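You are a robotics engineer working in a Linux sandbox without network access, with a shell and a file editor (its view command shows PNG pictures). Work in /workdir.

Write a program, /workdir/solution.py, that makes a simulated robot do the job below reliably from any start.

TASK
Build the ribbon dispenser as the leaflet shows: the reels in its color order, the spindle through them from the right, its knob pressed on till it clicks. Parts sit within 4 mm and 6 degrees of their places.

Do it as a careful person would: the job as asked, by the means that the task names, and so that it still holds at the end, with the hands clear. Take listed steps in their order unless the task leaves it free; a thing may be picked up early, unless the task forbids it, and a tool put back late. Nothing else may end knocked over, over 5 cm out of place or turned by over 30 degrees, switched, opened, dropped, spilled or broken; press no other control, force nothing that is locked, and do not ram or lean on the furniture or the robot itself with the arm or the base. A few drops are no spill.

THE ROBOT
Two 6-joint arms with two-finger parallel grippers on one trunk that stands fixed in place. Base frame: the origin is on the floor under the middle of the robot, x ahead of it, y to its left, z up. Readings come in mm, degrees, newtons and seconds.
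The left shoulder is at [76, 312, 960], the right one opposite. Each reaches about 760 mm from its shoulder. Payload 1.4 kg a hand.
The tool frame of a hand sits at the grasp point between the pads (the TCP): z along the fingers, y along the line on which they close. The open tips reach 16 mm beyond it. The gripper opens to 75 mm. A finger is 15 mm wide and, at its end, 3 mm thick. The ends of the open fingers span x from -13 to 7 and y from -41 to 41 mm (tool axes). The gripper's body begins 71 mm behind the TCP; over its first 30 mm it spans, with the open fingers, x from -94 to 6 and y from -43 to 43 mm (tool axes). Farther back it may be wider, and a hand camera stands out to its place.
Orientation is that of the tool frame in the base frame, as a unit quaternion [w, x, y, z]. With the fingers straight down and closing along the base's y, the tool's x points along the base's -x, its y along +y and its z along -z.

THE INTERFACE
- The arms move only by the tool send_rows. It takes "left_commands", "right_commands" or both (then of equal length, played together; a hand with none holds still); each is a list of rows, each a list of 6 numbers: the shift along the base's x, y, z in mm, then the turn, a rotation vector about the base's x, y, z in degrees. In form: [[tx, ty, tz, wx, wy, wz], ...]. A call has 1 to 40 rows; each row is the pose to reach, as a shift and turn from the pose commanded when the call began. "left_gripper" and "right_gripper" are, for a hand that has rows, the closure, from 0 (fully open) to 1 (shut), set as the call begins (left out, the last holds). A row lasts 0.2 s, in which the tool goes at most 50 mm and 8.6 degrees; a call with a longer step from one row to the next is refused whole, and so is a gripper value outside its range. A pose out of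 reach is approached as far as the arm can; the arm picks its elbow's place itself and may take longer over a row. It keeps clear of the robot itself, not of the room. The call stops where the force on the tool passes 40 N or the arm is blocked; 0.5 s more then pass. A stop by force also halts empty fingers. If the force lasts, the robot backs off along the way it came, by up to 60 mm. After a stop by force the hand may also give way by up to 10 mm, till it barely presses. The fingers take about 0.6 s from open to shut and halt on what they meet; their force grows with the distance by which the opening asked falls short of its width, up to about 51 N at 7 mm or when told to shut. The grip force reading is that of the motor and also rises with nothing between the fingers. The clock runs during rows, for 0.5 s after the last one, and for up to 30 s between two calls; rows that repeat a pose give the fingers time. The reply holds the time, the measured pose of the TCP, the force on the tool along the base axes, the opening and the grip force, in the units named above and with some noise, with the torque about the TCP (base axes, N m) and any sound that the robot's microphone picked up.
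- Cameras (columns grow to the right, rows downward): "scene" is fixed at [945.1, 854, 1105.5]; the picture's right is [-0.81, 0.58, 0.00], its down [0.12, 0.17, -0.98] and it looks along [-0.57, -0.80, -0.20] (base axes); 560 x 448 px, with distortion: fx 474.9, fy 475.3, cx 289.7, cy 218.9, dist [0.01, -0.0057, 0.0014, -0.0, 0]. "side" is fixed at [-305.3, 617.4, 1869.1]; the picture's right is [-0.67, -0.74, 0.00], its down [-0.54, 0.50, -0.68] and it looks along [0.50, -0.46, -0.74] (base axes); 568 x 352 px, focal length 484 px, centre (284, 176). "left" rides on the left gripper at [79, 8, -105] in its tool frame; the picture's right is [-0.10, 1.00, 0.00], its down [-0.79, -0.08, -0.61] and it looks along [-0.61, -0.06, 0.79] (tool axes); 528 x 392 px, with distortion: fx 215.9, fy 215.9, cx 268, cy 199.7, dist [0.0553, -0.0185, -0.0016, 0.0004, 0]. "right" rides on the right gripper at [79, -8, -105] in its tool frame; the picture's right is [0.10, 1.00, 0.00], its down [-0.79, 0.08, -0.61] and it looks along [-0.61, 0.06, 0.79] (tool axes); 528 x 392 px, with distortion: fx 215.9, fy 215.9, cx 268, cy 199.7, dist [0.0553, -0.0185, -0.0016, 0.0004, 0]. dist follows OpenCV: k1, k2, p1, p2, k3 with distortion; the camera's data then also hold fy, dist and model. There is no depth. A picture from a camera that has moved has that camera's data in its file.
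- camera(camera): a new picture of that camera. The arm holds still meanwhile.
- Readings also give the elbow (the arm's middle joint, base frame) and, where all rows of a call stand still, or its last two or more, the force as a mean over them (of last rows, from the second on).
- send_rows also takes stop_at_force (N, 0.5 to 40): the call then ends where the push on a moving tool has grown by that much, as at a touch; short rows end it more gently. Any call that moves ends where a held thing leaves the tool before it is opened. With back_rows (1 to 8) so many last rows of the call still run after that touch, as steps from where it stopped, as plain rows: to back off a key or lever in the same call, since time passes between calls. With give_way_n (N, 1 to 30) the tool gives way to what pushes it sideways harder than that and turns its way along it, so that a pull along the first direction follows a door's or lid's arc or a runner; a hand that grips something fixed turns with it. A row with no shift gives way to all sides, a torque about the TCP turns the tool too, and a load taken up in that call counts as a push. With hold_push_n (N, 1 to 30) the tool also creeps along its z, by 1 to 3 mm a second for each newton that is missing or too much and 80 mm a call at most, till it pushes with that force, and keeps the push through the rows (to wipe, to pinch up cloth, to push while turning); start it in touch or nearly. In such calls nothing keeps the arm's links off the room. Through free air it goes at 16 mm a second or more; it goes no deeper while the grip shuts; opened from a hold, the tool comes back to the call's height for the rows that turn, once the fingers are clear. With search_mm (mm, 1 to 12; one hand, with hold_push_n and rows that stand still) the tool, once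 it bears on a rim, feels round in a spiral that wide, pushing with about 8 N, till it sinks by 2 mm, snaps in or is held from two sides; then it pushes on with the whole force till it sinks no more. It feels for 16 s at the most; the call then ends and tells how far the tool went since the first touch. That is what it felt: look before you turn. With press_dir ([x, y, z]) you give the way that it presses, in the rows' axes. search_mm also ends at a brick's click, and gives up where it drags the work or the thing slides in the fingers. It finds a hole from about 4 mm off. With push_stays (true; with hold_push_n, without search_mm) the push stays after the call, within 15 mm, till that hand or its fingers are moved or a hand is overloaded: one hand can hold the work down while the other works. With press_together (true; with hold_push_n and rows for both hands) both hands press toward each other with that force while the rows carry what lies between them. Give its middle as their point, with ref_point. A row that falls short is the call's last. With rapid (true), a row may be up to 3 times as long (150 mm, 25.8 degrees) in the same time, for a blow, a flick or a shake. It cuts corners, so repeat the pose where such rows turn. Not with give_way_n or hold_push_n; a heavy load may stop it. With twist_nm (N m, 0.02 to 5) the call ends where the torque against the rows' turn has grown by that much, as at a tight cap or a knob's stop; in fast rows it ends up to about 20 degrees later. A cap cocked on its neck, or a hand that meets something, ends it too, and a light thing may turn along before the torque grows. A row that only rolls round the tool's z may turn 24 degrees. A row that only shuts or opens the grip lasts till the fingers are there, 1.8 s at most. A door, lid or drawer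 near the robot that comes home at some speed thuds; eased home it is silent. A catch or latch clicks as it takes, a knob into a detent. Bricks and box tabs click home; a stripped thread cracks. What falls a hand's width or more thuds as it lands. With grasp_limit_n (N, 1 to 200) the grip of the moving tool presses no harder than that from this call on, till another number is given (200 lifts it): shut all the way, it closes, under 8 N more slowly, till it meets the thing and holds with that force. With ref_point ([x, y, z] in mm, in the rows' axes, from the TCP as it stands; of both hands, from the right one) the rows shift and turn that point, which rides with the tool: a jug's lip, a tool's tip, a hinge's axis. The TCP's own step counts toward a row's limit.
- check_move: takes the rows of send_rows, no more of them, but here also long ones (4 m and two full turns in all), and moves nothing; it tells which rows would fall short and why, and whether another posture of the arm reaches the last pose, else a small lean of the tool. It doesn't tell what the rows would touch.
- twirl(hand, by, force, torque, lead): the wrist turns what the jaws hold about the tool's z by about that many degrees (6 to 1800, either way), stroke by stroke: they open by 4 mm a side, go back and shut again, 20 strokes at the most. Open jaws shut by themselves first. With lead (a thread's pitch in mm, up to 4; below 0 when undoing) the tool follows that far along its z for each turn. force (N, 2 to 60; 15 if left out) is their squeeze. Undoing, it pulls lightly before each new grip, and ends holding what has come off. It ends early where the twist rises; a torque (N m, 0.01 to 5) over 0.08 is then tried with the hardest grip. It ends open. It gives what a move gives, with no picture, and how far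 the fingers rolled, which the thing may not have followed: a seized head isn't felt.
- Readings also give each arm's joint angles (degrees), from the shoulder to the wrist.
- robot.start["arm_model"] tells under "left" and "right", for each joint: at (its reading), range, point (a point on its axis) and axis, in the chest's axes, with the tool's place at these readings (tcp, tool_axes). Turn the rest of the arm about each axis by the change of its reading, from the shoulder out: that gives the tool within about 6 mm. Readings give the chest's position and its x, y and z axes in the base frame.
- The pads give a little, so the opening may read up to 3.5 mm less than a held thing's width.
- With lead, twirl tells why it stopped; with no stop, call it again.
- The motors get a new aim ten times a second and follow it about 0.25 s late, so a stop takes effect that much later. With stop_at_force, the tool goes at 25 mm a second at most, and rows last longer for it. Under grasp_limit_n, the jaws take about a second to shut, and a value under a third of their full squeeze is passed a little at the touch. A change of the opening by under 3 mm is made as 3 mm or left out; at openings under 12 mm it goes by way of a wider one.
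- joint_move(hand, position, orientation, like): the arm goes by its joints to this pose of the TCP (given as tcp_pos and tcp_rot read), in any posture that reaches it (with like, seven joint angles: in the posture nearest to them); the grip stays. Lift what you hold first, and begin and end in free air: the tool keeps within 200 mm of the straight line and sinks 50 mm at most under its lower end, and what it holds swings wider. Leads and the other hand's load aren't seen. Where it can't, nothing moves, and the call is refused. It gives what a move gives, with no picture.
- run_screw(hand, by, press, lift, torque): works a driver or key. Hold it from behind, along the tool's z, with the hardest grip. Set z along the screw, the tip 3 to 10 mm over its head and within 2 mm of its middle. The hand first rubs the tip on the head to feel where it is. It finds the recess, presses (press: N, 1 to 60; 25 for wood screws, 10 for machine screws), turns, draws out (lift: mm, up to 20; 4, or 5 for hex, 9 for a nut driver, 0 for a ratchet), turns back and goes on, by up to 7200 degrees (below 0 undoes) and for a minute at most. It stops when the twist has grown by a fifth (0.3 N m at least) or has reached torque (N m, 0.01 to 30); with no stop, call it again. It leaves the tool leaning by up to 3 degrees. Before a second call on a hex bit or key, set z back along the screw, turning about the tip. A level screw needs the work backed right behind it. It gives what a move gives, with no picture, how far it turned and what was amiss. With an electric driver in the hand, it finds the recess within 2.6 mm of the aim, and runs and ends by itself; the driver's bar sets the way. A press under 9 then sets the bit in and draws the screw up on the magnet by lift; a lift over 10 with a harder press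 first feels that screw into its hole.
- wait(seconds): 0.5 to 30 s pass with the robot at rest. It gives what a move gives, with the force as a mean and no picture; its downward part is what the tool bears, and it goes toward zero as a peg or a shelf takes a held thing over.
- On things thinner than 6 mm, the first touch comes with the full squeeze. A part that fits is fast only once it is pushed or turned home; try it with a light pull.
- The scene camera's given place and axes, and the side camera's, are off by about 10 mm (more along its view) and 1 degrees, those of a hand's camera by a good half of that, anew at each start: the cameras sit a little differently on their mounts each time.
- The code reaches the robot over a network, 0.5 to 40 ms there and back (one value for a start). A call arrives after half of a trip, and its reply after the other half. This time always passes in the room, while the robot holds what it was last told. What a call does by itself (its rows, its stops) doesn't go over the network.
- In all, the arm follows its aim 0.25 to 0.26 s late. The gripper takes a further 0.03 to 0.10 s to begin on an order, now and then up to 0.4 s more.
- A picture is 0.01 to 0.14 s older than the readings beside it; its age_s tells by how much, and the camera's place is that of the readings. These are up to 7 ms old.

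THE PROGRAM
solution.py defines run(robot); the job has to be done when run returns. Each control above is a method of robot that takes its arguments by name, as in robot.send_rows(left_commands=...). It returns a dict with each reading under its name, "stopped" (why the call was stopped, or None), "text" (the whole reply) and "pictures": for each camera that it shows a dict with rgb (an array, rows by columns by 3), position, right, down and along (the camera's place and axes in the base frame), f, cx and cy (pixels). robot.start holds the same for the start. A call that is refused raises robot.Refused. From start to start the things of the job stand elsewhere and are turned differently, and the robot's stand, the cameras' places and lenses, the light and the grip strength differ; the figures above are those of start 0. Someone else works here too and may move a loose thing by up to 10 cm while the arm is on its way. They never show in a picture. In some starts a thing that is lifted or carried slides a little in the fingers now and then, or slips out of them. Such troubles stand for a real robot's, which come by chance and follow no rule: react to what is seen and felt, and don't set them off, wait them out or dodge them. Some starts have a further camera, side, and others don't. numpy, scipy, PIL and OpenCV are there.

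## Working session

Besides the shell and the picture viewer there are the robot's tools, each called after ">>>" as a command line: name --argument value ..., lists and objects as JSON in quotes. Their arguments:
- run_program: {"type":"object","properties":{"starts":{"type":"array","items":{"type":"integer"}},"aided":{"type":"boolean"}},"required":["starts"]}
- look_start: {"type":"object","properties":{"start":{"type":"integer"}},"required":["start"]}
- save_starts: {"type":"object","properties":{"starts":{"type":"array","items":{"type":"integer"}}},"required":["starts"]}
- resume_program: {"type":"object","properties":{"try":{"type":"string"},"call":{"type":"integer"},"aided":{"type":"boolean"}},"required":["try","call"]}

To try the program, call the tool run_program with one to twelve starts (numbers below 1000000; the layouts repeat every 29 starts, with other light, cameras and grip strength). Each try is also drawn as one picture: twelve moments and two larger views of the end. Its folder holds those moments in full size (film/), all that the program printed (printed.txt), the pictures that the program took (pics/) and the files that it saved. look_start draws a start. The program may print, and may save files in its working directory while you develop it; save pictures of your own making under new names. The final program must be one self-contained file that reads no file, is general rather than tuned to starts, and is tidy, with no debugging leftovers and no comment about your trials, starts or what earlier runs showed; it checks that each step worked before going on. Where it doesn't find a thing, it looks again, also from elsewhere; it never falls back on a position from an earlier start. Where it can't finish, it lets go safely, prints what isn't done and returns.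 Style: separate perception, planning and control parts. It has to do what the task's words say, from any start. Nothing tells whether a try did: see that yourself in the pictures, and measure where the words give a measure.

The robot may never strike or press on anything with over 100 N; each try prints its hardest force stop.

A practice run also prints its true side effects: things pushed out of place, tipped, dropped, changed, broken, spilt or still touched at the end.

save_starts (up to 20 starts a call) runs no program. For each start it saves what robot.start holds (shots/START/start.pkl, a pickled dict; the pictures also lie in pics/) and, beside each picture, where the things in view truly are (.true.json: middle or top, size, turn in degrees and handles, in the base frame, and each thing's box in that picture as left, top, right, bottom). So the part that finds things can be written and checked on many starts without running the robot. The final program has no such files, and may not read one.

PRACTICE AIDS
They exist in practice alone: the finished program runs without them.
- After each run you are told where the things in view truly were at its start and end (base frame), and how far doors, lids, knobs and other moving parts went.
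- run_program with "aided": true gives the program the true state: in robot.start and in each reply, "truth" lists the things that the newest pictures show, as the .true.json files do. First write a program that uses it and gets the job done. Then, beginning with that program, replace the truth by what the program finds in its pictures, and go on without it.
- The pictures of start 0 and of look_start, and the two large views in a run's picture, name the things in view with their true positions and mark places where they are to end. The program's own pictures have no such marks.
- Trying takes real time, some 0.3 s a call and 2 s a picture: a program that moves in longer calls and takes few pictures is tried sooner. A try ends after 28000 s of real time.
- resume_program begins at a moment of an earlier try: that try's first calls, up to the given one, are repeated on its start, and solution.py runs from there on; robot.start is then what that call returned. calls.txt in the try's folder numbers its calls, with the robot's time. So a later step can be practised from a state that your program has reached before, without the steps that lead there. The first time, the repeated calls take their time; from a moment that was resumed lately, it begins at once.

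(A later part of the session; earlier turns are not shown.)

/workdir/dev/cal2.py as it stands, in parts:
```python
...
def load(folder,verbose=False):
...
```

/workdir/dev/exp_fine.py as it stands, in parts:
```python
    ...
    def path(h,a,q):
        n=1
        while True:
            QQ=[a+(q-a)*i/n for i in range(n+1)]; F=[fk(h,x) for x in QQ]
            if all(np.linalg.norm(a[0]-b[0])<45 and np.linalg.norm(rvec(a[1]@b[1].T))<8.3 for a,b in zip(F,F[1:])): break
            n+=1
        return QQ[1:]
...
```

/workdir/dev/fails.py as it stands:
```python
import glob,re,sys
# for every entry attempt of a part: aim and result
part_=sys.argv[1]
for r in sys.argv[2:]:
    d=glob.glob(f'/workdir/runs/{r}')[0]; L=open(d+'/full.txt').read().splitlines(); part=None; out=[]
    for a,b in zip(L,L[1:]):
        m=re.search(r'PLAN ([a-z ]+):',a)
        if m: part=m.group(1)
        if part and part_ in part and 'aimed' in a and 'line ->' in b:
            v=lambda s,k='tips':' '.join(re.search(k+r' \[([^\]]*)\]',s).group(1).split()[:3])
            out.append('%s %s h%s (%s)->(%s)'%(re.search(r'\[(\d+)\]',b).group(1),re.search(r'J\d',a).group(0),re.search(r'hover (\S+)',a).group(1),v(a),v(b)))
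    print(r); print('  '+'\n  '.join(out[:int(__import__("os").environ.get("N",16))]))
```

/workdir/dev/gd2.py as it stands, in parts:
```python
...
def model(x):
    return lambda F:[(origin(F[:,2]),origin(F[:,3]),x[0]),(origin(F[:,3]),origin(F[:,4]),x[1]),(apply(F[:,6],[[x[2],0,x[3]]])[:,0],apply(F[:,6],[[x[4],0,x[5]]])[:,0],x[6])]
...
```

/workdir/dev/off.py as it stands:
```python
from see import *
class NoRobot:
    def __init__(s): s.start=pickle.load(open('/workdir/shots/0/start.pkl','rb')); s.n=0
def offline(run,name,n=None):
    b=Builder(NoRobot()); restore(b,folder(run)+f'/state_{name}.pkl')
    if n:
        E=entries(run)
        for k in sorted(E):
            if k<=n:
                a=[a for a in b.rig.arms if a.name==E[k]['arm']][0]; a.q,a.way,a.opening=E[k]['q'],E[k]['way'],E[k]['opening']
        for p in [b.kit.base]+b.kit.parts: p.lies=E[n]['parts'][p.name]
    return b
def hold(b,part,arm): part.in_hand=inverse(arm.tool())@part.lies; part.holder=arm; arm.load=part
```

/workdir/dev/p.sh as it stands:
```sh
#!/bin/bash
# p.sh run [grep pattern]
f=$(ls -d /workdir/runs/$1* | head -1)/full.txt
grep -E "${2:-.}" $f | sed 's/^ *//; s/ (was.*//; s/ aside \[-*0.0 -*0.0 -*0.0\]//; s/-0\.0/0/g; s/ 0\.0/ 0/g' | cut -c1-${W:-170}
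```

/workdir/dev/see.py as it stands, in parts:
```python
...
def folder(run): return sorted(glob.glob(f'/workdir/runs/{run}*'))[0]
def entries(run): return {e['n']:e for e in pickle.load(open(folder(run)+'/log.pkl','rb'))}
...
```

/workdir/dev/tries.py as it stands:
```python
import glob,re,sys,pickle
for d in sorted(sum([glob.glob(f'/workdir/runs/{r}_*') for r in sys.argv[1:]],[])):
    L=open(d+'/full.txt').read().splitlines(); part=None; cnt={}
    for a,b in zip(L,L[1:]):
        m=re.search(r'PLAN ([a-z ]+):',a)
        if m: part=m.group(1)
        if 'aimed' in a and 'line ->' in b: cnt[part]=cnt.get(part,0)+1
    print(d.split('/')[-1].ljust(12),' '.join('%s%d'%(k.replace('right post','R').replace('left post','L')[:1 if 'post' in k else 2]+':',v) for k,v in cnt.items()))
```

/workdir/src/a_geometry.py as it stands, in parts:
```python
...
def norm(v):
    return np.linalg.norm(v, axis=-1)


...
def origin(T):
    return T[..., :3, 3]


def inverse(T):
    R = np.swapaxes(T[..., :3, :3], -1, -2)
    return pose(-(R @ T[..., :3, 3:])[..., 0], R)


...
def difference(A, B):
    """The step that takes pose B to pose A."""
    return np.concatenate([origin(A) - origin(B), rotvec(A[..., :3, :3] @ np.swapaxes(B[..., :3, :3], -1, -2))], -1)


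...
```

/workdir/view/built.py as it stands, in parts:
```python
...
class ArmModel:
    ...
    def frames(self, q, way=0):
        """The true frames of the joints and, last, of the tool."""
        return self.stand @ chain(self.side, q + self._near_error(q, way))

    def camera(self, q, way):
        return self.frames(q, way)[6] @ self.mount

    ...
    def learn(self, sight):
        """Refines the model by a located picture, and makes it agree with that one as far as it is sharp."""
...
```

>>> run_program --starts '[24,10,14,19,20,21,22,25,27,28]' --aided true

```text
start 24: the program ran to its end; ended at 1238 s after 659 calls; force stops 0; side effects: none; picture: runs/037_start24/film.png
truly, at the start (base frame, mm): dispenser base middle [605.0, -140.0, 771.0], turned -90.0 degrees; end post middle [655.0, 60.0, 799.0], turned -90.0 degrees; end post middle [655.0, 140.0, 799.0], turned -90.0 degrees; ribbon reel middle [532.0, -311.0, 760.0], turned -162.0 degrees; ribbon reel middle [474.0, 225.0, 760.0], turned -46.0 degrees; ribbon reel middle [533.0, -512.0, 760.0], turned -130.0 degrees; ribbon reel middle [426.0, 61.0, 760.0], turned -100.0 degrees; ribbon reel middle [560.0, 110.0, 760.0], turned -122.0 degrees; reel spindle middle [459.0, -145.0, 765.0], turned -180.0 degrees; top rail middle [753.0, -483.0, 757.0], turned -12.0 degrees; spindle knob middle [437.0, -404.0, 759.0], turned 62.0 degrees
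truly, at the end (base frame, mm): dispenser base middle [605.0, -140.0, 771.0], turned -90.0 degrees; end post middle [605.0, -222.0, 805.0], turned -90.0 degrees; end post middle [605.0, -58.0, 805.0], turned -90.0 degrees; ribbon reel middle [605.0, -83.0, 802.0], turned 0.0 degrees; ribbon reel middle [605.0, -111.0, 802.0], turned 0.0 degrees; ribbon reel middle [605.0, -139.0, 802.0], turned 0.0 degrees; ribbon reel middle [605.0, -168.0, 802.0], turned 173.0 degrees; ribbon reel middle [605.0, -195.0, 802.0], turned 0.0 degrees; reel spindle middle [605.0, -144.0, 802.0], turned 180.0 degrees; top rail middle [605.0, -139.0, 849.0], turned 90.0 degrees; spindle knob middle [605.0, -41.0, 802.0], turned 0.0 degrees
knob: the knob is 84 mm and 0 degrees from where it was
calls 659 pictures 160 real 961
seated: ['rig', 'lef', 'red', 'yel', 'blu', 'pin', 'gre', 'spi', 'kno', 'top']

start 10: the program ran to its end; ended at 1071 s after 572 calls; force stops 0; side effects: none; picture: runs/037_start10/film.png
truly, at the start (base frame, mm): dispenser base middle [498.0, -133.0, 771.0], turned -90.0 degrees; end post middle [548.0, 67.0, 799.0], turned -90.0 degrees; end post middle [548.0, 147.0, 799.0], turned -90.0 degrees; ribbon reel middle [488.0, -318.0, 760.0], turned 82.0 degrees; ribbon reel middle [426.0, 266.0, 760.0], turned 103.0 degrees; ribbon reel middle [473.0, -437.0, 760.0], turned 158.0 degrees; ribbon reel middle [343.0, 100.0, 760.0], turned -169.0 degrees; ribbon reel middle [453.0, 117.0, 760.0], turned -122.0 degrees; reel spindle middle [352.0, -138.0, 765.0], turned 180.0 degrees; top rail middle [617.0, -449.0, 756.0], turned 133.0 degrees; spindle knob middle [390.0, -340.0, 759.0], turned -74.0 degrees
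truly, at the end (base frame, mm): dispenser base middle [498.0, -133.0, 771.0], turned -90.0 degrees; end post middle [497.0, -215.0, 805.0], turned -90.0 degrees; end post middle [498.0, -51.0, 805.0], turned -90.0 degrees; ribbon reel middle [498.0, -77.0, 802.0], turned 0.0 degrees; ribbon reel middle [498.0, -105.0, 802.0], turned 0.0 degrees; ribbon reel middle [498.0, -133.0, 802.0], turned 180.0 degrees; ribbon reel middle [498.0, -160.0, 802.0], turned 0.0 degrees; ribbon reel middle [497.0, -190.0, 802.0], turned 180.0 degrees; reel spindle middle [498.0, -137.0, 802.0], turned 0.0 degrees; top rail middle [498.0, -133.0, 849.0], turned -90.0 degrees; spindle knob middle [498.0, -34.0, 802.0], turned 180.0 degrees; ribbon dispenser board middle [458.0, -133.0, 752.0], turned -90.0 degrees
calls 572 pictures 137 real 838
seated: ['rig', 'lef', 'red', 'yel', 'blu', 'pin', 'gre', 'spi', 'kno', 'top']

start 14: the program ran to its end; ended at 1026 s after 553 calls; force stops 0; side effects: none; picture: runs/037_start14/film.png
truly, at the start (base frame, mm): dispenser base middle [553.0, 22.0, 771.0], turned -89.0 degrees; end post middle [601.0, 222.0, 799.0], turned -89.0 degrees; end post middle [600.0, 302.0, 799.0], turned -89.0 degrees; ribbon reel middle [495.0, -221.0, 760.0], turned 0.0 degrees; ribbon reel middle [469.0, 367.0, 760.0], turned 153.0 degrees; ribbon reel middle [537.0, -305.0, 760.0], turned 10.0 degrees; ribbon reel middle [421.0, 221.0, 760.0], turned -158.0 degrees; ribbon reel middle [524.0, 276.0, 760.0], turned 6.0 degrees; reel spindle middle [407.0, 15.0, 765.0], turned -179.0 degrees; top rail middle [687.0, -310.0, 758.0], turned -153.0 degrees; spindle knob middle [359.0, -255.0, 759.0], turned 114.0 degrees
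truly, at the end (base frame, mm): dispenser base middle [553.0, 22.0, 771.0], turned -90.0 degrees; end post middle [554.0, -60.0, 805.0], turned -89.0 degrees; end post middle [552.0, 104.0, 805.0], turned -90.0 degrees; ribbon reel middle [552.0, 79.0, 802.0], turned 0.0 degrees; ribbon reel middle [552.0, 50.0, 802.0], turned -180.0 degrees; ribbon reel middle [553.0, 22.0, 802.0], turned 0.0 degrees; ribbon reel middle [553.0, -6.0, 803.0], turned 3.0 degrees; ribbon reel middle [553.0, -33.0, 802.0], turned 0.0 degrees; reel spindle middle [553.0, 18.0, 802.0], turned -179.0 degrees; top rail middle [553.0, 23.0, 849.0], turned -89.0 degrees; spindle knob middle [552.0, 121.0, 802.0], turned -179.0 degrees
calls 553 pictures 132 real 819
seated: ['rig', 'lef', 'red', 'yel', 'blu', 'pin', 'gre', 'spi', 'kno', 'top']

start 19: the program ran to its end; ended at 1125 s after 594 calls; force stops 0; side effects: none; picture: runs/037_start19/film.png
truly, at the start (base frame, mm): dispenser base middle [555.0, -40.0, 771.0], turned -90.0 degrees; end post middle [605.0, 160.0, 799.0], turned -90.0 degrees; end post middle [605.0, 240.0, 799.0], turned -90.0 degrees; ribbon reel middle [519.0, -270.0, 760.0], turned -53.0 degrees; ribbon reel middle [419.0, 314.0, 760.0], turned -78.0 degrees; ribbon reel middle [527.0, -371.0, 760.0], turned 81.0 degrees; ribbon reel middle [474.0, 121.0, 760.0], turned 65.0 degrees; ribbon reel middle [510.0, 210.0, 760.0], turned -122.0 degrees; reel spindle middle [409.0, -46.0, 765.0], turned -180.0 degrees; top rail middle [718.0, -296.0, 756.0], turned 172.0 degrees; spindle knob middle [375.0, -289.0, 759.0], turned -160.0 degrees; ribbon dispenser board middle [515.0, -40.0, 752.0], turned -90.0 degrees
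truly, at the end (base frame, mm): dispenser base middle [555.0, -40.0, 771.0], turned -90.0 degrees; end post middle [555.0, -122.0, 805.0], turned -90.0 degrees; end post middle [555.0, 42.0, 805.0], turned -90.0 degrees; ribbon reel middle [555.0, 16.0, 802.0], turned 0.0 degrees; ribbon reel middle [555.0, -12.0, 802.0], turned 180.0 degrees; ribbon reel middle [555.0, -39.0, 802.0], turned 0.0 degrees; ribbon reel middle [555.0, -68.0, 803.0], turned -1.0 degrees; ribbon reel middle [555.0, -95.0, 802.0], turned 0.0 degrees; reel spindle middle [555.0, -43.0, 802.0], turned -180.0 degrees; top rail middle [555.0, -40.0, 849.0], turned -90.0 degrees; spindle knob middle [555.0, 59.0, 802.0], turned 0.0 degrees
calls 594 pictures 144 real 916
seated: ['rig', 'lef', 'red', 'yel', 'blu', 'pin', 'gre', 'spi', 'kno', 'top']

start 20: the program ran to its end; ended at 1358 s after 758 calls; force stops 0; side effects: none; picture: runs/037_start20/film.png
truly, at the start (base frame, mm): dispenser base middle [555.0, 10.0, 771.0], turned -90.0 degrees; end post middle [605.0, 210.0, 799.0], turned -90.0 degrees; end post middle [605.0, 290.0, 799.0], turned -90.0 degrees; ribbon reel middle [515.0, -210.0, 760.0], turned 90.0 degrees; ribbon reel middle [422.0, 346.0, 760.0], turned 93.0 degrees; ribbon reel middle [485.0, -365.0, 760.0], turned -95.0 degrees; ribbon reel middle [457.0, 161.0, 760.0], turned 75.0 degrees; ribbon reel middle [504.0, 280.0, 760.0], turned -91.0 degrees; reel spindle middle [409.0, 4.0, 765.0], turned -180.0 degrees; top rail middle [635.0, -227.0, 763.0], turned 66.0 degrees; spindle knob middle [442.0, -224.0, 759.0], turned 69.0 degrees; ribbon dispenser board middle [515.0, 10.0, 752.0], turned -90.0 degrees
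truly, at the end (base frame, mm): dispenser base middle [556.0, -7.0, 771.0], turned -90.0 degrees; end post middle [556.0, -89.0, 805.0], turned -90.0 degrees; end post middle [556.0, 75.0, 805.0], turned -90.0 degrees; ribbon reel middle [556.0, 50.0, 802.0], turned -180.0 degrees; ribbon reel middle [556.0, 22.0, 802.0], turned 0.0 degrees; ribbon reel middle [556.0, -6.0, 802.0], turned -180.0 degrees; ribbon reel middle [556.0, -34.0, 802.0], turned 0.0 degrees; ribbon reel middle [557.0, -62.0, 802.0], turned 0.0 degrees; reel spindle middle [556.0, -10.0, 802.0], turned -180.0 degrees; top rail middle [556.0, -6.0, 849.0], turned 90.0 degrees; spindle knob middle [556.0, 92.0, 802.0], turned -180.0 degrees
left post: the left post does not find its way in
calls 758 pictures 158 real 1089
seated: ['rig', 'lef', 'red', 'yel', 'blu', 'pin', 'gre', 'spi', 'kno', 'top']

start 21: the program ran to its end; ended at 1162 s after 601 calls; force stops 0; side effects: none; picture: runs/037_start21/film.png
truly, at the start (base frame, mm): dispenser base middle [455.0, -40.0, 771.0], turned -90.0 degrees; end post middle [505.0, 160.0, 799.0], turned -90.0 degrees; end post middle [505.0, 240.0, 799.0], turned -90.0 degrees; ribbon reel middle [372.0, -242.0, 760.0], turned 172.0 degrees; ribbon reel middle [325.0, 260.0, 760.0], turned 127.0 degrees; ribbon reel middle [373.0, -422.0, 760.0], turned -165.0 degrees; ribbon reel middle [337.0, 114.0, 760.0], turned 114.0 degrees; ribbon reel middle [422.0, 220.0, 760.0], turned -113.0 degrees; reel spindle middle [309.0, -46.0, 765.0], turned -180.0 degrees; top rail middle [608.0, -363.0, 752.0], turned 61.0 degrees; spindle knob middle [268.0, -354.0, 759.0], turned 76.0 degrees; ribbon dispenser board middle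 [415.0, -40.0, 752.0], turned -90.0 degrees
truly, at the end (base frame, mm): dispenser base middle [455.0, -40.0, 771.0], turned -90.0 degrees; end post middle [455.0, -122.0, 805.0], turned -90.0 degrees; end post middle [455.0, 42.0, 805.0], turned -90.0 degrees; ribbon reel middle [455.0, 16.0, 802.0], turned 180.0 degrees; ribbon reel middle [455.0, -12.0, 803.0], turned 180.0 degrees; ribbon reel middle [455.0, -40.0, 802.0], turned 180.0 degrees; ribbon reel middle [455.0, -67.0, 802.0], turned 180.0 degrees; ribbon reel middle [455.0, -95.0, 802.0], turned 180.0 degrees; reel spindle middle [455.0, -44.0, 802.0], turned 180.0 degrees; top rail middle [455.0, -40.0, 849.0], turned 90.0 degrees; spindle knob middle [455.0, 59.0, 802.0], turned 0.0 degrees; ribbon dispenser board middle [415.0, -40.0, 752.0], turned -90.0 degrees
red reel: the red reel is 72 mm and 0 degrees from where it was
calls 601 pictures 146 real 889
seated: ['rig', 'lef', 'red', 'yel', 'blu', 'pin', 'gre', 'spi', 'kno', 'top']

start 22: the program ran to its end; ended at 267 s after 147 calls; force stops 0; side effects: none; picture: runs/037_start22/film.png
truly, at the start (base frame, mm): dispenser base middle [505.0, -90.0, 771.0], turned -90.0 degrees; end post middle [555.0, 110.0, 799.0], turned -90.0 degrees; end post middle [555.0, 190.0, 799.0], turned -90.0 degrees; ribbon reel middle [465.0, -310.0, 760.0], turned 90.0 degrees; ribbon reel middle [420.0, 263.0, 760.0], turned 50.0 degrees; ribbon reel middle [455.0, -474.0, 760.0], turned -155.0 degrees; ribbon reel middle [323.0, 74.0, 760.0], turned 18.0 degrees; ribbon reel middle [481.0, 180.0, 760.0], turned -84.0 degrees; reel spindle middle [359.0, -95.0, 765.0], turned -180.0 degrees; top rail middle [560.0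, -431.0, 763.0], turned -101.0 degrees; spindle knob middle [373.0, -365.0, 759.0], turned -84.0 degrees; ribbon dispenser board middle [465.0, -90.0, 752.0], turned -90.0 degrees
truly, at the end (base frame, mm): dispenser base middle [505.0, -90.0, 771.0], turned -90.0 degrees; end post middle [505.0, -172.0, 805.0], turned -90.0 degrees; end post middle [405.0, 152.0, 799.0], turned -110.0 degrees; ribbon reel middle [465.0, -310.0, 760.0], turned 90.0 degrees; ribbon reel middle [420.0, 263.0, 760.0], turned 50.0 degrees; ribbon reel middle [455.0, -474.0, 760.0], turned -155.0 degrees; ribbon reel middle [323.0, 74.0, 760.0], turned 18.0 degrees; ribbon reel middle [481.0, 180.0, 760.0], turned -84.0 degrees; reel spindle middle [359.0, -95.0, 765.0], turned -180.0 degrees; top rail middle [560.0, -431.0, 763.0], turned -101.0 degrees; spindle knob middle [373.0, -365.0, 759.0], turned -84.0 degrees; ribbon dispenser board middle [465.0, -90.0, 752.0], turned -90.0 degrees
left post: a move ended early (out of reach)
left post: a move ended early (out of reach)
left post: a move ended early (out of reach)
left post: a move ended early (out of reach)
left post: a move ended early (out of reach)
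GIVEUP the left post is not fitted
while withdrawing: a move ended early (out of reach)
calls 147 pictures 20 real 347
seated: ['rig']

start 25: the program ran to its end; ended at 1133 s after 585 calls; force stops 0; side effects: none; picture: runs/037_start25/film.png
truly, at the start (base frame, mm): dispenser base middle [557.0, -89.0, 771.0], turned -91.0 degrees; end post middle [609.0, 110.0, 799.0], turned -91.0 degrees; end post middle [610.0, 190.0, 799.0], turned -91.0 degrees; ribbon reel middle [550.0, -301.0, 760.0], turned -71.0 degrees; ribbon reel middle [508.0, 248.0, 760.0], turned -133.0 degrees; ribbon reel middle [534.0, -480.0, 760.0], turned 19.0 degrees; ribbon reel middle [429.0, 112.0, 760.0], turned -160.0 degrees; ribbon reel middle [540.0, 145.0, 760.0], turned 6.0 degrees; reel spindle middle [411.0, -93.0, 765.0], turned 179.0 degrees; top rail middle [662.0, -403.0, 755.0], turned 173.0 degrees; spindle knob middle [362.0, -379.0, 759.0], turned 5.0 degrees
truly, at the end (base frame, mm): dispenser base middle [557.0, -89.0, 771.0], turned -91.0 degrees; end post middle [556.0, -171.0, 805.0], turned -90.0 degrees; end post middle [558.0, -7.0, 805.0], turned -91.0 degrees; ribbon reel middle [558.0, -33.0, 802.0], turned 179.0 degrees; ribbon reel middle [557.0, -61.0, 802.0], turned -1.0 degrees; ribbon reel middle [557.0, -89.0, 802.0], turned -1.0 degrees; ribbon reel middle [557.0, -117.0, 802.0], turned 179.0 degrees; ribbon reel middle [556.0, -145.0, 802.0], turned -1.0 degrees; reel spindle middle [557.0, -93.0, 802.0], turned 180.0 degrees; top rail middle [556.0, -89.0, 849.0], turned -91.0 degrees; spindle knob middle [558.0, 10.0, 802.0], turned 0.0 degrees
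calls 585 pictures 144 real 900
seated: ['rig', 'lef', 'red', 'yel', 'blu', 'pin', 'gre', 'spi', 'kno', 'top']

start 27: the program ran to its end; ended at 1018 s after 535 calls; force stops 0; side effects: none; picture: runs/037_start27/film.png
truly, at the start (base frame, mm): dispenser base middle [500.0, -22.0, 771.0], turned -91.0 degrees; end post middle [552.0, 177.0, 799.0], turned -91.0 degrees; end post middle [553.0, 257.0, 799.0], turned -91.0 degrees; ribbon reel middle [429.0, -218.0, 760.0], turned 64.0 degrees; ribbon reel middle [370.0, 310.0, 760.0], turned -105.0 degrees; ribbon reel middle [469.0, -402.0, 760.0], turned -129.0 degrees; ribbon reel middle [404.0, 129.0, 760.0], turned 61.0 degrees; ribbon reel middle [458.0, 229.0, 760.0], turned -123.0 degrees; reel spindle middle [354.0, -26.0, 765.0], turned 179.0 degrees; top rail middle [643.0, -358.0, 753.0], turned -153.0 degrees; spindle knob middle [351.0, -296.0, 759.0], turned 77.0 degrees
truly, at the end (base frame, mm): dispenser base middle [500.0, -22.0, 771.0], turned -91.0 degrees; end post middle [499.0, -104.0, 805.0], turned -91.0 degrees; end post middle [501.0, 60.0, 805.0], turned -91.0 degrees; ribbon reel middle [501.0, 34.0, 802.0], turned -1.0 degrees; ribbon reel middle [500.0, 6.0, 802.0], turned 179.0 degrees; ribbon reel middle [500.0, -21.0, 802.0], turned 179.0 degrees; ribbon reel middle [500.0, -49.0, 802.0], turned 179.0 degrees; ribbon reel middle [499.0, -78.0, 802.0], turned 179.0 degrees; reel spindle middle [500.0, -26.0, 802.0], turned 179.0 degrees; top rail middle [500.0, -23.0, 849.0], turned -91.0 degrees; spindle knob middle [501.0, 77.0, 802.0], turned 179.0 degrees
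calls 535 pictures 132 real 847
seated: ['rig', 'lef', 'red', 'yel', 'blu', 'pin', 'gre', 'spi', 'kno', 'top']

start 28: the program ran to its end; ended at 1073 s after 584 calls; force stops 0; side effects: none; picture: runs/037_start28/film.png
truly, at the start (base frame, mm): dispenser base middle [550.0, -42.0, 771.0], turned -90.0 degrees; end post middle [602.0, 157.0, 799.0], turned -90.0 degrees; end post middle [603.0, 237.0, 799.0], turned -90.0 degrees; ribbon reel middle [508.0, -262.0, 760.0], turned 90.0 degrees; ribbon reel middle [461.0, 301.0, 760.0], turned -10.0 degrees; ribbon reel middle [425.0, -353.0, 760.0], turned 20.0 degrees; ribbon reel middle [391.0, 108.0, 760.0], turned 166.0 degrees; ribbon reel middle [518.0, 221.0, 760.0], turned -102.0 degrees; reel spindle middle [405.0, -47.0, 765.0], turned 180.0 degrees; top rail middle [649.0, -367.0, 760.0], turned 14.0 degrees; spindle knob middle [360.0, -319.0, 759.0], turned -151.0 degrees; ribbon dispenser board middle [510.0, -42.0, 752.0], turned -90.0 degrees
truly, at the end (base frame, mm): dispenser base middle [550.0, -43.0, 771.0], turned -90.0 degrees; end post middle [549.0, -124.0, 805.0], turned -91.0 degrees; end post middle [551.0, 40.0, 805.0], turned -91.0 degrees; ribbon reel middle [551.0, 14.0, 803.0], turned 180.0 degrees; ribbon reel middle [551.0, -14.0, 802.0], turned 0.0 degrees; ribbon reel middle [550.0, -42.0, 802.0], turned 0.0 degrees; ribbon reel middle [550.0, -70.0, 802.0], turned 0.0 degrees; ribbon reel middle [550.0, -99.0, 802.0], turned 0.0 degrees; reel spindle middle [550.0, -46.0, 802.0], turned 179.0 degrees; top rail middle [550.0, -42.0, 849.0], turned 89.0 degrees; spindle knob middle [551.0, 57.0, 802.0], turned 179.0 degrees
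calls 584 pictures 139 real 875
seated: ['rig', 'lef', 'red', 'yel', 'blu', 'pin', 'gre', 'spi', 'kno', 'top']
```

```bash
cd /workdir; python3 dev/tries.py 037; W=190 dev/p.sh 037_start22 "." | tail -n +22 | head -24;  python3 dev/fails.py "left post" 037_start20; dev/p.sh 037_start20 "base moved|base NOT|SEATED" | cut -c1-140 | head -12
```

```text
037_start10  R:1 L:1 re:1 ye:1 bl:1 pi:1 gr:1 sp:2 kn:1 to:1
037_start14  R:1 L:1 re:1 ye:1 bl:1 pi:1 gr:1 sp:2 kn:1 to:1
037_start19  R:1 L:3 re:1 ye:1 bl:1 pi:1 gr:1 sp:2 kn:1 to:1
037_start20  R:1 L:9 re:1 ye:1 bl:1 pi:1 gr:1 sp:2 kn:1 to:1
037_start21  R:1 L:1 re:1 ye:1 bl:1 pi:1 gr:1 sp:2 kn:1 to:1
037_start22  R:1
037_start24  R:1 L:2 re:1 ye:1 bl:1 pi:1 gr:1 sp:2 kn:1 to:1
037_start25  R:1 L:1 re:1 ye:1 bl:1 pi:1 gr:1 sp:2 kn:1 to:1
037_start27  R:1 L:1 re:1 ye:1 bl:1 pi:1 gr:1 sp:2 kn:1 to:1
037_start28  R:1 L:1 re:1 ye:1 bl:1 pi:1 gr:1 sp:2 kn:1 to:1
== saved 0 call 75 t 164 real 264
[75] PLAN left post: left w12 yaw-0 tilt50 direct cost 0  0.1s
[83] grasped, opening 11.3
[94] measured tips [-0.6 1.4 39.9 -0.6 1.6 39.7] turn [0.3 0.5 0.4] base [0.2 -0.4 -0.1]
[100] aimed in 6, J2, hover 4.3 tips [-0.5 -0.1 16.0 -0.5 0.2 16.0] turn [-0.3 -0.1 0.8]
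[106] measured tips [1.2 -0.8 20.3 1.2 -0.4 20.3] turn [-0.3 0 1.0] base [-0.1 -0.2 0]
[111] left hand out of reach, approached as far as the arm can: row 1 (row 1: the arm would meet the other arm; short by 21.0 mm and 2.0 degrees)
left post: a move ended early (out of reach)
[113] left hand out of reach, approached as far as the arm can: row 1 (row 1: the arm would meet the other arm; short by 10.0 mm and 1.0 degrees)
left post: a move ended early (out of reach)
[115] left hand out of reach, approached as far as the arm can: row 1 (row 1: the arm would meet the other arm; short by 9.0 mm and 1.0 degrees)
left post: a move ended early (out of reach)
[117] left hand out of reach, approached as far as the arm can: row 1 (row 1: the arm would meet the other arm; short by 8.0 mm and 1.0 degrees)
left post: a move ended early (out of reach)
[119] left hand out of reach, approached as far as the arm can: row 1 (row 1: the arm would meet the other arm; short by 8.0 mm and 1.0 degrees)
left post: a move ended early (out of reach)
[121] left hand out of reach, approached as far as the arm can: row 1 (row 1: the arm would meet the other arm; short by 8.0 mm and 1.0 degrees)
left post: a move ended early (out of reach)
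[123] left hand out of reach, approached as far as the arm can: row 1 (row 1: the arm would meet the other arm; short by 8.0 mm and 1.0 degrees)
left post: a move ended early (out of reach)
[125] left hand out of reach, approached as far as the arm can: row 1 (row 1: the arm would meet the other arm; short by 8.0 mm and 1.0 degrees)
left post: a move ended early (out of reach)
GIVEUP the left post is not fitted
[127] left hand out of reach, approached as far as the arm can: row 1 (row 1: the arm would meet the other arm; short by 7.0 mm and 1.0 degrees)
037_start20
  119 J2 h5.1 (0.4 -0.3 16.0)->(1.2 -1.0 15.1)
  149 J2 h2.6 (0.4 -0.2 16.2)->(0.9 -0.1 15.1)
  172 J2 h5.4 (0.0 0.3 16.2)->(0.2 -0.4 15.1)
  191 J2 h4.6 (0.2 -0.6 16.1)->(0.3 -0.9 14.9)
  217 J2 h3.9 (-0.9 1.3 16.2)->(1.4 -0.2 15.3)
  247 J2 h5.1 (1.3 -0.9 16.1)->(1.8 -0.8 15.3)
  268 J2 h5.5 (-1.6 -0.9 16.1)->(1.0 -1.1 15.0)
  289 J2 h6.0 (0.5 2.0 16.0)->(3.0 -0.3 14.9)
  324 J2 h3.0 (-0.1 0.0 15.9)->(-0.7 0.1 4.3)
[81] SEATED right post tips [-0.1 -0.2 0 -0.1 -0.2 0] turn [0.2 0.1 0] base [-0.1 0.4 0.1]
[114] base moved [0.7 -5.8 0 0 0 0.2]
[138] base moved [0.2 -2.8 0 0 0 0.1]
[300] base moved [0.0 -4.9 0 0 0 0]
[313] base moved [0.1 -3.0 0 0 0 0]
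[330] SEATED left post tips [-0.3 0.1 0.2 -0.3 0.1 0.1] turn [0.2 0.1 -0.1] base [1.3 -16.5 0.4]
[378] SEATED red reel tips [0.2 -0.8 0.1] turn [0.6 0 1.2] base [1.1 -16.4 0.4]
[427] SEATED yellow reel tips [-0.2 -0.4 -0.3] turn [0.6 0 1.1] base [1.0 -16.4 0.3]
[482] SEATED blue reel tips [-0.2 0.3 0.2] turn [-0.2 0 -0.1] base [1.0 -16.3 0.2]
[530] SEATED pink reel tips [-0.2 0.5 -0.6] turn [-0.5 0 -0.3] base [0.9 -16.3 0.2]
[574] SEATED green reel tips [0.0 0.5 -0.5] turn [-0.3 0 -0.6] base [0.9 -16.4 0.2]
[637] SEATED spindle tips [-0.2 0.5 -0.6] turn [0 0 0] base [1.2 -16.2 0.3]
```

```bash
cd /workdir && W=150 dev/p.sh 037_start20 "." | awk '/^\[(8[1-9]|9[0-9]|1[0-4][0-9]|29[0-9]|3[0-2][0-9])\]/' | cut -c1-140; python3 - <<'E'
import sys; sys.path.insert(0,'dev')
from off import *
E=entries('037_start20'); print([(n,E[n]['arm'][0]) for n in sorted(E) if 85<n<145])
M=pickle.load(open(folder('037_start20')+'/moves.pkl','rb'))
for m in M:
    if 99<m['n']<120 and m['name']=='left': print(m['n'],len(m['path']),'want',f1(m['path'][-1]-m['start']),'got',f1(m['end']-m['start']),'lag',f1(m['lag'][:,:3]))
print(f1(m['start']))
E
```

```text
[81] SEATED right post tips [-0.1 -0.2 0 -0.1 -0.2 0] turn [0.2 0.1 0] base [-0.1 0.4 0.1]
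[81] PLAN left post: left w12 yaw0 tilt50 direct cost 0  0.1s
[88] grasped, opening 11.6
[97] left post held moved [4.2 0.3 -3.6 0.2 -3.0 -0.1]
[97] measured tips [-7.6 28.0 24.1 -7.6 28.6 24.1] turn [5.1 0.1 1.4] base [0.2 -0.3 -0.1]
[108] aimed in 11, J2, hover 3.3 tips [-0.9 12.2 16.5 -0.9 12.4 15.5] turn [-2.7 2.1 0.6]
[114] base moved [0.7 -5.8 0 0 0 0.2]
[114] left post held moved [3.7 -0.6 -19.7 0.5 -20.7 0.9]
[114] measured tips [21.8 18.2 -2.4 20.4 18.8 5.9] turn [-2.3 -18.6 1.0] base [0.7 -5.8 0.2]
[118] aimed in 4, J2, hover 5.1 tips [0.4 -0.3 16.0 0.4 -0.4 16.0] turn [-0.5 0.2 -0.2]
[119] line -> tips [1.2 -1.0 15.1 1.2 -1.1 15.4] turn [-0.1 -0.6 -0.1] F [3.3 -1.6 2.9]
[120] line -> tips [3.4 -2.1 13.8 3.4 -2.2 14.3] turn [-0.4 -1.1 -0.1] F [-5.9 2.7 3.3]
[121] line -> tips [0.4 -1.2 21.7 0.4 -1.3 21.8] turn [-0.1 -0.2 -0.2] F [-3.8 2.6 -1.2]
[131] aimed in 10, J2, hover 5.3 tips [-1.4 0.2 15.9 -1.4 0.6 16.1] turn [0.2 -0.4 1.0]
[138] base moved [0.2 -2.8 0 0 0 0.1]
[138] measured tips [-1.0 1.8 22.7 -1.0 2.5 22.3] turn [0.0 0.8 1.5] base [0.2 -2.8 0.1]
[148] aimed in 10, J2, hover 2.6 tips [0.4 -0.2 16.2 0.4 -0.3 15.8] turn [0.1 0.9 -0.2]
[149] line -> tips [0.9 -0.1 15.1 0.9 -0.2 15.4] turn [0.3 -0.7 -0.1] F [1.8 -1.4 1.3]
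[290] line -> tips [-0.5 -1.3 21.2 -0.5 -1.4 21.3] turn [-0.2 -0.3 -0.2] F [-1.7 1.6 -1.1]
[291] PLAN left post: left w12 yaw-2 tilt36 direct cost 0  0.1s
[300] base moved [0.0 -4.9 0 0 0 0]
[300] measured tips [-1.4 4.0 39.5 -1.4 3.7 39.3] turn [0.1 0.4 -0.5] base [0.0 -4.9 0]
[307] aimed in 7, J2, hover 5.4 tips [-0.1 -0.2 15.9 -0.1 0.2 16.1] turn [0.4 -0.6 1.0]
[313] base moved [0.1 -3.0 0 0 0 0]
[313] measured tips [1.7 0.7 22.1 1.7 1.1 22.4] turn [0.2 -0.6 0.7] base [0.1 -3.0 0]
[323] aimed in 10, J2, hover 3.0 tips [-0.1 0 15.9 -0.1 0.5 16.1] turn [0.1 -0.3 0.9]
[324] line -> tips [-0.7 0.1 4.3 -0.7 0 4.2] turn [0.4 0.2 -0.1] F [2.2 -0.5 -0.2]
[325] line -> tips [-0.3 -0.4 0.3 -0.3 -0.5 0.3] turn [0.2 0 -0.2] F [0.0 0 0.8]
[(87, 'l'), (90, 'l'), (96, 'l'), (97, 'r'), (109, 'r'), (113, 'l'), (114, 'r'), (132, 'r'), (137, 'l'), (138, 'r')]
100 1 want [0.0 -0.6 0.0 -1.3 -5.0 2.5] got [-0.5 -0.0 0.0 -0.1 -1.3 0.6] lag [-0.1 -0.2 -0.1 0.5 -0.3 -0.2]
101 1 want [0.0 -0.7 0.0 -1.2 -4.9 2.2] got [-0.5 -0.1 0.0 -0.0 -1.8 0.8] lag [-0.1 -0.3 -0.1 0.5 -0.3 -0.2]
102 1 want [0.0 -0.5 0.0 -1.2 -4.2 1.6] got [-0.4 -0.2 0.1 -0.1 -1.8 0.6] lag [-0.1 -0.5 -0.1 0.5 -0.3 -0.2]
103 1 want [0.0 -0.4 0.0 -1.1 -3.3 1.3] got [-0.3 -0.1 0.0 0.0 -0.9 0.4] lag [-0.1 -0.6 -0.1 0.5 -0.3 -0.2]
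104 1 want [1.4 0.0 0.0 -1.5 0.0 0.0] got [0.8 0.0 -0.1 -0.0 1.3 -0.3] lag [-0.1 -0.7 -0.1 0.5 -0.3 -0.2]
105 1 want [0.0 -0.2 0.0 -1.2 -2.9 0.9] got [-0.2 -0.1 0.0 -0.1 -0.5 0.1] lag [-0.1 -0.7 -0.1 0.6 -0.3 -0.2]
106 1 want [0.0 -0.2 0.0 -1.1 -2.8 0.9] got [-0.2 -0.1 0.1 -0.0 -0.5 0.2] lag [-0.1 -0.7 -0.1 0.6 -0.3 -0.2]
107 1 want [0.0 0.0 0.0 -1.1 -2.7 0.9] got [-0.2 0.0 -0.0 -0.0 -0.6 0.1] lag [-0.1 -0.7 -0.1 0.6 -0.3 -0.2]
108 1 want [0.0 -0.1 0.0 -1.1 -2.6 0.9] got [-0.2 -0.2 0.1 0.0 -0.5 0.1] lag [-0.1 -0.7 -0.1 0.6 -0.3 -0.2]
115 8 want [-0.2 16.8 -43.1 44.7 -5.2 2.1] got [-0.5 16.9 -43.4 44.7 -5.5 2.5] lag [-0.1 -0.0 -0.1 0.5 -0.3 -0.2]
116 1 want [0.0 -0.1 0.4 0.0 0.0 0.6] got [-0.0 -0.0 -0.0 0.0 -0.0 0.6] lag [-0.1 -0.0 0.0 0.5 -0.4 -0.2]
117 1 want [0.0 -0.1 0.4 0.0 0.0 0.0] got [0.0 -0.0 0.2 -0.0 0.0 0.1] lag [-0.1 -0.1 0.0 0.5 -0.4 -0.0]
118 1 want [0.0 0.0 0.0 0.0 -0.4 -1.6] got [-0.0 -0.0 0.0 -0.0 -0.4 -1.4] lag [-0.1 -0.3 0.0 0.5 -0.4 0.0]
119 8 want [0.3 -0.2 3.7 -3.4 0.7 0.3] got [0.4 -1.1 3.5 -2.9 0.9 0.2] lag [-0.1 -0.3 0.0 0.5 -0.4 0.0]
[21.0 47.5 61.6 43.7 56.2 -103.3]
```

```bash
cd /workdir && sed -n 96,236p src/d_picture.py; sed -n 76,121p src/f_calibration.py
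```

```text
    def sample(self, image, uv):
        """Bilinear samples of an image at a 2-D array of pixels."""
        uv = np.clip(uv, -1e4, 1e4).astype(np.float32)
        return cv2.remap(image, uv[..., 0], uv[..., 1], cv2.INTER_LINEAR, borderMode=cv2.BORDER_REPLICATE)


class GridLines:
    """The points of a picture that lie on the mat's grid lines, and the camera pose that explains them."""

    def __init__(self, picture):
        self.picture = picture
        mask = cv2.erode(picture.mat.astype(np.uint8), np.ones((5, 5), np.uint8)) > 0
        mask[:3] = mask[-3:] = mask[:, :3] = mask[:, -3:] = False
        grey = np.log(picture.rgb.astype(np.float32).mean(2) + 12)
        gx, gy, xx, yy, xy = (gaussian_filter(grey, 1.0, order=o) for o in ((0, 1), (1, 0), (0, 2), (2, 0), (1, 1)))
        bend = (xx + yy) / 2 - np.hypot((xx - yy) / 2, xy)
        across = 0.5 * np.arctan2(-2 * gaussian_filter(xy, 1.2), -gaussian_filter(xx - yy, 1.2))
        nx, ny = np.cos(across), np.sin(across)
        offset = -(gx * nx + gy * ny) / np.minimum(bend, -1e-6)
        noise = self._noise(gaussian_filter(grey, 3.0), abs(xy), mask)
        keep = mask & (bend < -3 * noise) & (abs(offset * nx) <= 0.55) & (abs(offset * ny) <= 0.55)
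        _, labels, stats, _ = cv2.connectedComponentsWithStats(keep.astype(np.uint8))
        keep &= stats[labels, cv2.CC_STAT_AREA] >= 4
        v, u = np.nonzero(keep)
        uv, normal = np.c_[u + (offset * nx)[keep], v + (offset * ny)[keep]], np.c_[nx[keep], ny[keep]]
        self.strength, self.certainty = -bend[keep], np.clip(-bend[keep] / noise[keep] - 2.5, 0.5, 3)
        self.ray = picture.rays(uv)
        self.beside = picture.rays(uv + normal)
        self.plane = unit(np.cross(self.ray, picture.rays(uv + normal[:, ::-1] * [-1, 1])))

    @staticmethod
    def _noise(light, grain, mask):
        """The grain at each pixel, which is stronger in the shade."""
        if mask.sum() < 500:
            return np.ones_like(light)
        order = np.argsort(light[mask])
        bands = np.split(order, (len(order) * np.array([0.08, 0.2, 0.4, 0.7])).astype(int))
        return 1.48 * np.interp(light, *([np.median(image[mask][band]) for band in bands] for image in (light, grain)))

    def _sorted(self, T, every=1):
        """Points sharp enough to use: index, the coordinate that their line fixes, and mm per pixel."""
        R = T[:3, :3]
        d, e, m = self.ray[::every] @ R.T, self.beside[::every] @ R.T, abs(self.plane[::every] @ R.T)
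        axis = (m[:, 0] < m[:, 1]).astype(int)
        rows = np.arange(len(d))
        step = e[rows, axis] / np.minimum(e[:, 2], -1e-3) - d[rows, axis] / np.minimum(d[:, 2], -1e-3)
        coarse = np.maximum(abs(step) * T[2, 3], 0.05)
        use = (d[:, 2] < -0.15) & (m[rows, 1 - axis] < 0.3) & (coarse < 3.5)
        return rows[use] * every, axis[use], coarse[use]

    def refine(self, T, tolerances, every=1):
        """Pulls the pose onto the nearest lines. Gives it with the number and share of points that fit and its spread."""
        index, axis, coarse = self._sorted(T, every)
        if len(index) < 60:
            return T, 0, 0.0, np.full(6, 99.0)
        rows = np.arange(len(index))
        for tolerance in tolerances:
            d = self.ray[index] @ T[:3, :3].T
            reach = d * (T[2, 3] / -np.minimum(d[:, 2], -0.05))[:, None]
            place = (T[:3, 3] + reach)[rows, axis]
            miss = (place - GRID * np.round(place / GRID)) / coarse
            slope = np.eye(3)[axis]
            slope[:, 2] = -d[rows, axis] / np.minimum(d[:, 2], -0.05)
            J = np.c_[slope, np.radians(np.cross(reach, slope))] / coarse[:, None]
            weight = 1 / (1 + (miss / tolerance) ** 2) ** 2
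            H = J.T @ (J * weight[:, None]) + np.eye(6) * 0.01
            T = nudged(T, -np.linalg.solve(H, J.T @ (weight * miss)))
        fits = abs(miss) < 0.8
        return T, int(fits.sum()) * every, np.average(fits, weights=self.certainty[index]), 0.35 * np.sqrt(np.diag(np.linalg.inv(H)))

    def lock(self, T, lean):
        """Searches leans and heights round the pose for the one under which the lines come out evenly spaced."""
        index, axis, coarse = self._sorted(T)
        if len(index) < 150:
            return []
        near = np.argsort(coarse)[:max(150, int(0.6 * len(index)))]
        near = near[::max(1, len(near) // 500)]
        index, axis = index[near], axis[near]
        rows = np.arange(len(index))
        heights = T[2, 3] + np.arange(-8 * lean, 8 * lean, 1.5)
        found = []
        for a in np.arange(-lean, lean + 0.1, 1.5):
            for b in np.arange(-lean, lean + 0.1, 1.5):
                R = rot([a, b, 0]) @ T[:3, :3]
                m = self.plane[index] @ R.T
                R = rot(-EZ * np.degrees(np.angle(np.sum(np.exp(4j * np.arctan2(m[:, 1], m[:, 0]))))) / 4) @ R
                d = self.ray[index] @ R.T
                waves = np.exp(2j * np.pi / GRID * heights[:, None] * (d[rows, axis] / -np.minimum(d[:, 2], -0.05)))
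                sums = np.stack([waves[:, axis == k].sum(1) for k in (0, 1)], 1)
                best = np.argmax(abs(sums).sum(1))
                xy = -np.angle(sums[best]) * GRID / (2 * np.pi)
                xy += GRID * np.round((T[:2, 3] - xy) / GRID)
                found.append((abs(sums[best]).sum(), pose([*xy, heights[best]], R)))
        found.sort(key=lambda f: -f[0])
        return [f[1] for f in found[:6]]

    def square_costs(self, T):
        """How ill the mat's rim and bold lines fit if a pose that fits the grid is shifted by SQUARES along x or y."""
        picture = self.picture
        index, axis, coarse = self._sorted(T)
        d = self.ray[index] @ T[:3, :3].T
        place = (T[:3, 3] + d * (T[2, 3] / -d[:, 2])[:, None])[:, :2]
        v, u = np.mgrid[2:picture.height:4, 2:picture.width:4].reshape(2, -1)
        d = picture.rays(np.c_[u, v]) @ T[:3, :3].T
        steep = d[:, 2] < -0.28
        floor = (T[:3, 3] + d[steep] * (T[2, 3] / -d[steep, 2:]))[:, :2]
        green = floor[cv2.erode(picture.mat.astype(np.uint8), np.ones((5, 5), np.uint8))[v, u][steep] > 0]
        costs = []
        for k in (0, 1):
            mine = (axis == k) & (coarse < 2.2)
            line = np.round(place[mine, k] / GRID).astype(int)
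            strength = np.log(self.strength[index][mine])
            strength = strength - (np.median(strength) if len(strength) else 0)
            bold = [strength[line % 5 == r].sum() / ((line % 5 == r).sum() + 30) for r in range(5)]
            costs.append([150 * np.mean(abs(green[:, k] + s * GRID) > MAT_HALF[k] + 2)
                          + 150 * np.mean(abs(place[:, k] + s * GRID) > GRID_HALF[k] + 3)
                          - 15 * bold[(BOLD_LINE[k] - s) % 5] for s in SQUARES])
        return np.array(costs)


def on_nearest_square(T, guess):
    """Of the poses whole squares from T, which fit the grid as well, the one nearest the guess."""
    return shifted(T, GRID * np.round((origin(guess) - origin(T)) / GRID) * [1, 1, 0])


def locate(picture, guess, lean=3.0):
    """Sets the picture's pose over the board from the grid, or to the guess where it shows too little of that."""
    lines = GridLines(picture)
    tight = (1.0, 0.7, 0.6, 0.5, 0.5)
    T, count, share, spread = lines.refine(guess, (4, 3, 2, 1.5, 1.2) + tight)
    if share < 0.7:
        tries = [lines.refine(start, (2, 2, 1.5, 1.2) + tight, every=3) for start in lines.lock(guess, lean)]
        tries = [found for found in tries if found[0][2, 3] > 0.6 * guess[2, 3]]
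        if tries:
            T, count, share, spread = lines.refine(max(tries, key=lambda t: t[2])[0], tight)
    away = difference(T, guess)
    picture.located = count >= 250 and share >= 0.6 and max(spread[:3]) < 0.8 and abs(away[2]) < 5 * lean and norm(away[3:]) < 1.8 * lean
    picture.pose = on_nearest_square(T, guess) if picture.located else guess
    picture.spread, picture.grid_fit = spread, (count, share)
    return lines
            A = np.vstack([(J * (trust[:, None] / noise)[..., None]).reshape(-1, 30), np.diag(prior)])
            b = np.r_[(miss * trust[:, None]).ravel(), -prior * self.values.ravel()]
            self.values = self.values + np.linalg.lstsq(A, b, rcond=None)[0].reshape(5, 6)
            self._derive()

    def calibrate(self, sights):
        """Learns the arm from its first pictures: from their lean and height, then from their squares, one by one.

        Gives the costs of the whole squares by which the board may still be miscounted.
        """
        grids = {}
        for k, sight in 2 * list(enumerate(sights)):
            if k not in grids:
                lines = locate(sight.picture, self.camera(sight.q, sight.way), 7.5 if len(grids) < 3 else 3.0)
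                if sight.picture.located:
                    grids[k] = lines
                    self.samples.append(self._sample(sight, self.ANY_SQUARE))
                    self._refit()
        for row, k in enumerate(grids):
            sights[k].picture.pose = on_nearest_square(sights[k].picture.pose, self.camera(sights[k].q, sights[k].way))
            self.samples[row] = self._sample(sights[k])
            self._refit()
        return sum(np.minimum(lines.square_costs(lines.picture.pose), 60) for lines in grids.values())

    def shift_board(self, shift):
        self.first_stand = shifted(self.first_stand, shift)
        self.samples = [(q, way, shifted(camera, shift), noise) for q, way, camera, noise in self.samples]
        self._refit()

    def learn(self, sight):
        """Refines the model by a located picture, and makes it agree with that one as far as it is sharp."""
        self.samples = [s for s in self.samples if abs(s[0] - sight.q).max() > 2 or abs(s[1] - sight.way).max() > 0.5]
        self.samples = self.samples[-120:] + [self._sample(sight)]
        self._refit()
        true = joints_for(self.side, inverse(self.stand) @ sight.picture.pose @ inverse(self.mount))[0]
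        self.local = (sight.q, true - sight.q - self._joint_error(sight.q, sight.way))


def agree_on_squares(models, costs):
    """The shifts of the two arms' boards that fit the mat's rim and bold lines best and put both on one trunk."""
    apart = np.subtract(*(apply(model.stand, [60, 0, 960]) for model in models))
    shifts = np.zeros((2, 3))
    for axis in (0, 1):
        total = costs[0][axis][:, None] + costs[1][axis] + ((apart[axis] + GRID * (SQUARES[:, None] - SQUARES)) / 10) ** 2
        shifts[:, axis] = GRID * SQUARES[list(np.unravel_index(np.argmin(total), total.shape))]
    return shifts
```

```bash
cd /workdir && cat > dev/res.py <<'E'
"""how far located pictures lie from the arm model without its local term (leave-newest-out replay)"""
from off import *
allr=[]
for d in sorted(sum([glob.glob(f'/workdir/runs/{r}_*') for r in sys.argv[1:]],[])):
    run=d.split('/')[-1]; E=entries(run); b=offline(run,'survey'); out=[]
    for n in sorted(E):
        e=E[n]; arm=[a for a in b.rig.arms if a.name==e['arm']][0]
        if not e['located'] or n<=40: continue
        r=difference(e['pose'],arm.model.camera(e['q'],e['way'])); p=types.SimpleNamespace(pose=e['pose'],spread=e['spread'])
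        tip=norm(origin(e['pose']@inverse(arm.model.mount))-origin(arm.model.frames(e['q'],e['way'])[6]))
        allr.append((norm(r[:3]),norm(r[3:]),tip))
        if norm(r[:3])>4.5 or norm(r[3:])>1.3: out.append('%d%s %.1fmm %.1fdeg fit %d/%.2f spread %.2f %.2f'%(n,e['arm'][0],norm(r[:3]),norm(r[3:]),*e['fit'],e['spread'][:3].max(),e['spread'][3:].max()))
        else: arm.model.learn(Sight(e['q'],e['way'],p))
    if out: print(run,' | '.join(out))
print(np.percentile(allr,[50,90,99,99.7],axis=0))
E
python3 dev/res.py 036 037; S=440 C=3 python3 dev/see.py 037_start20 left,base 0 96 97
```

```text
[[0.57 0.11 0.55]
 [1.28 0.22 1.26]
 [2.38 0.38 2.32]
 [3.46 0.47 3.24]]
```

View /workdir/view/a.png

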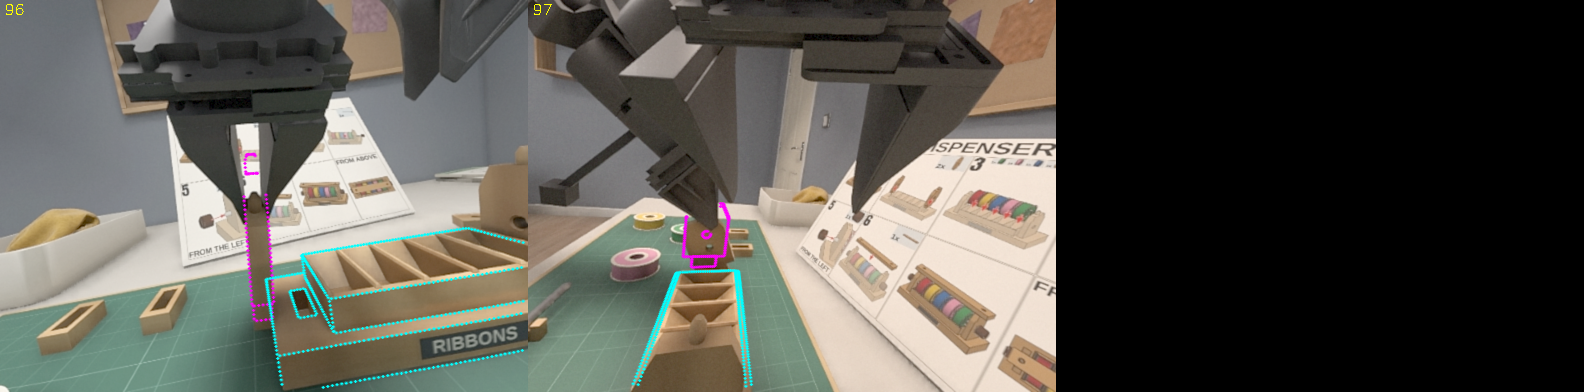

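```bash
cd /workdir && for d in runs/03[4567]_*; do grep -E "held (moved|NOT)|left the tool" $d/full.txt | awk -v d=${d#runs/} '{s=$0; gsub(/.*moved \[/,"",s); gsub(/\]/,"",s); n=split(s,a," "); if ($0 !~ /moved/ || sqrt(a[1]^2+a[2]^2+a[3]^2)>4.5 || sqrt(a[4]^2+a[5]^2+a[6]^2)>6) {sub(/^ */,""); print d, substr($0,1,80)}}'; done | cut -c1-100
```

```text
034_start13 [669] knob held moved [3.3 -0.4 -1.5 5.3 0.0 6.1]
034_start17 [371] green reel held moved [3.7 0.2 -3.8 0.1 -0.0 -0.4]
034_start17 [610] top rail held moved [-4.4 5.4 6.9 -3.6 -1.5 -1.3]
035_start4 [474] stopped in row 7 (right hand): the held thing left the tool; the commanded
035_start4 top rail: a move ended early (stopped in row 7 (right hand): the held thing left
036_start10 [382] spindle held moved [3.6 -3.7 -1.7 -1.1 0.0 -1.7]
036_start11 [379] spindle held moved [1.2 -3.9 -6.5 -10.8 0.2 -0.2]
036_start11 [385] spindle held moved [-5.9 2.5 1.8 4.4 0.1 8.8]
036_start12 [60] right post held moved [0.9 -0.0 -5.0 -0.1 -2.3 -0.4]
036_start16 [56] right post held moved [1.7 0.3 -5.9 0.3 -4.0 -0.7]
036_start24 [233] right post held moved [1.9 -3.4 1.0 -0.6 -0.7 -7.4]
036_start8 [491] knob held NOT SURE
037_start20 [97] left post held moved [4.2 0.3 -3.6 0.2 -3.0 -0.1]
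037_start20 [114] left post held moved [3.7 -0.6 -19.7 0.5 -20.7 0.9]
037_start20 [464] blue reel held moved [2.2 -0.2 -4.6 -0.2 0.0 -0.1]
037_start21 [359] green reel held moved [-2.0 -5.2 -0.7 -1.2 0.2 -0.0]
037_start28 [261] blue reel held moved [3.1 -0.4 -6.2 -0.2 0.0 -0.6]
```

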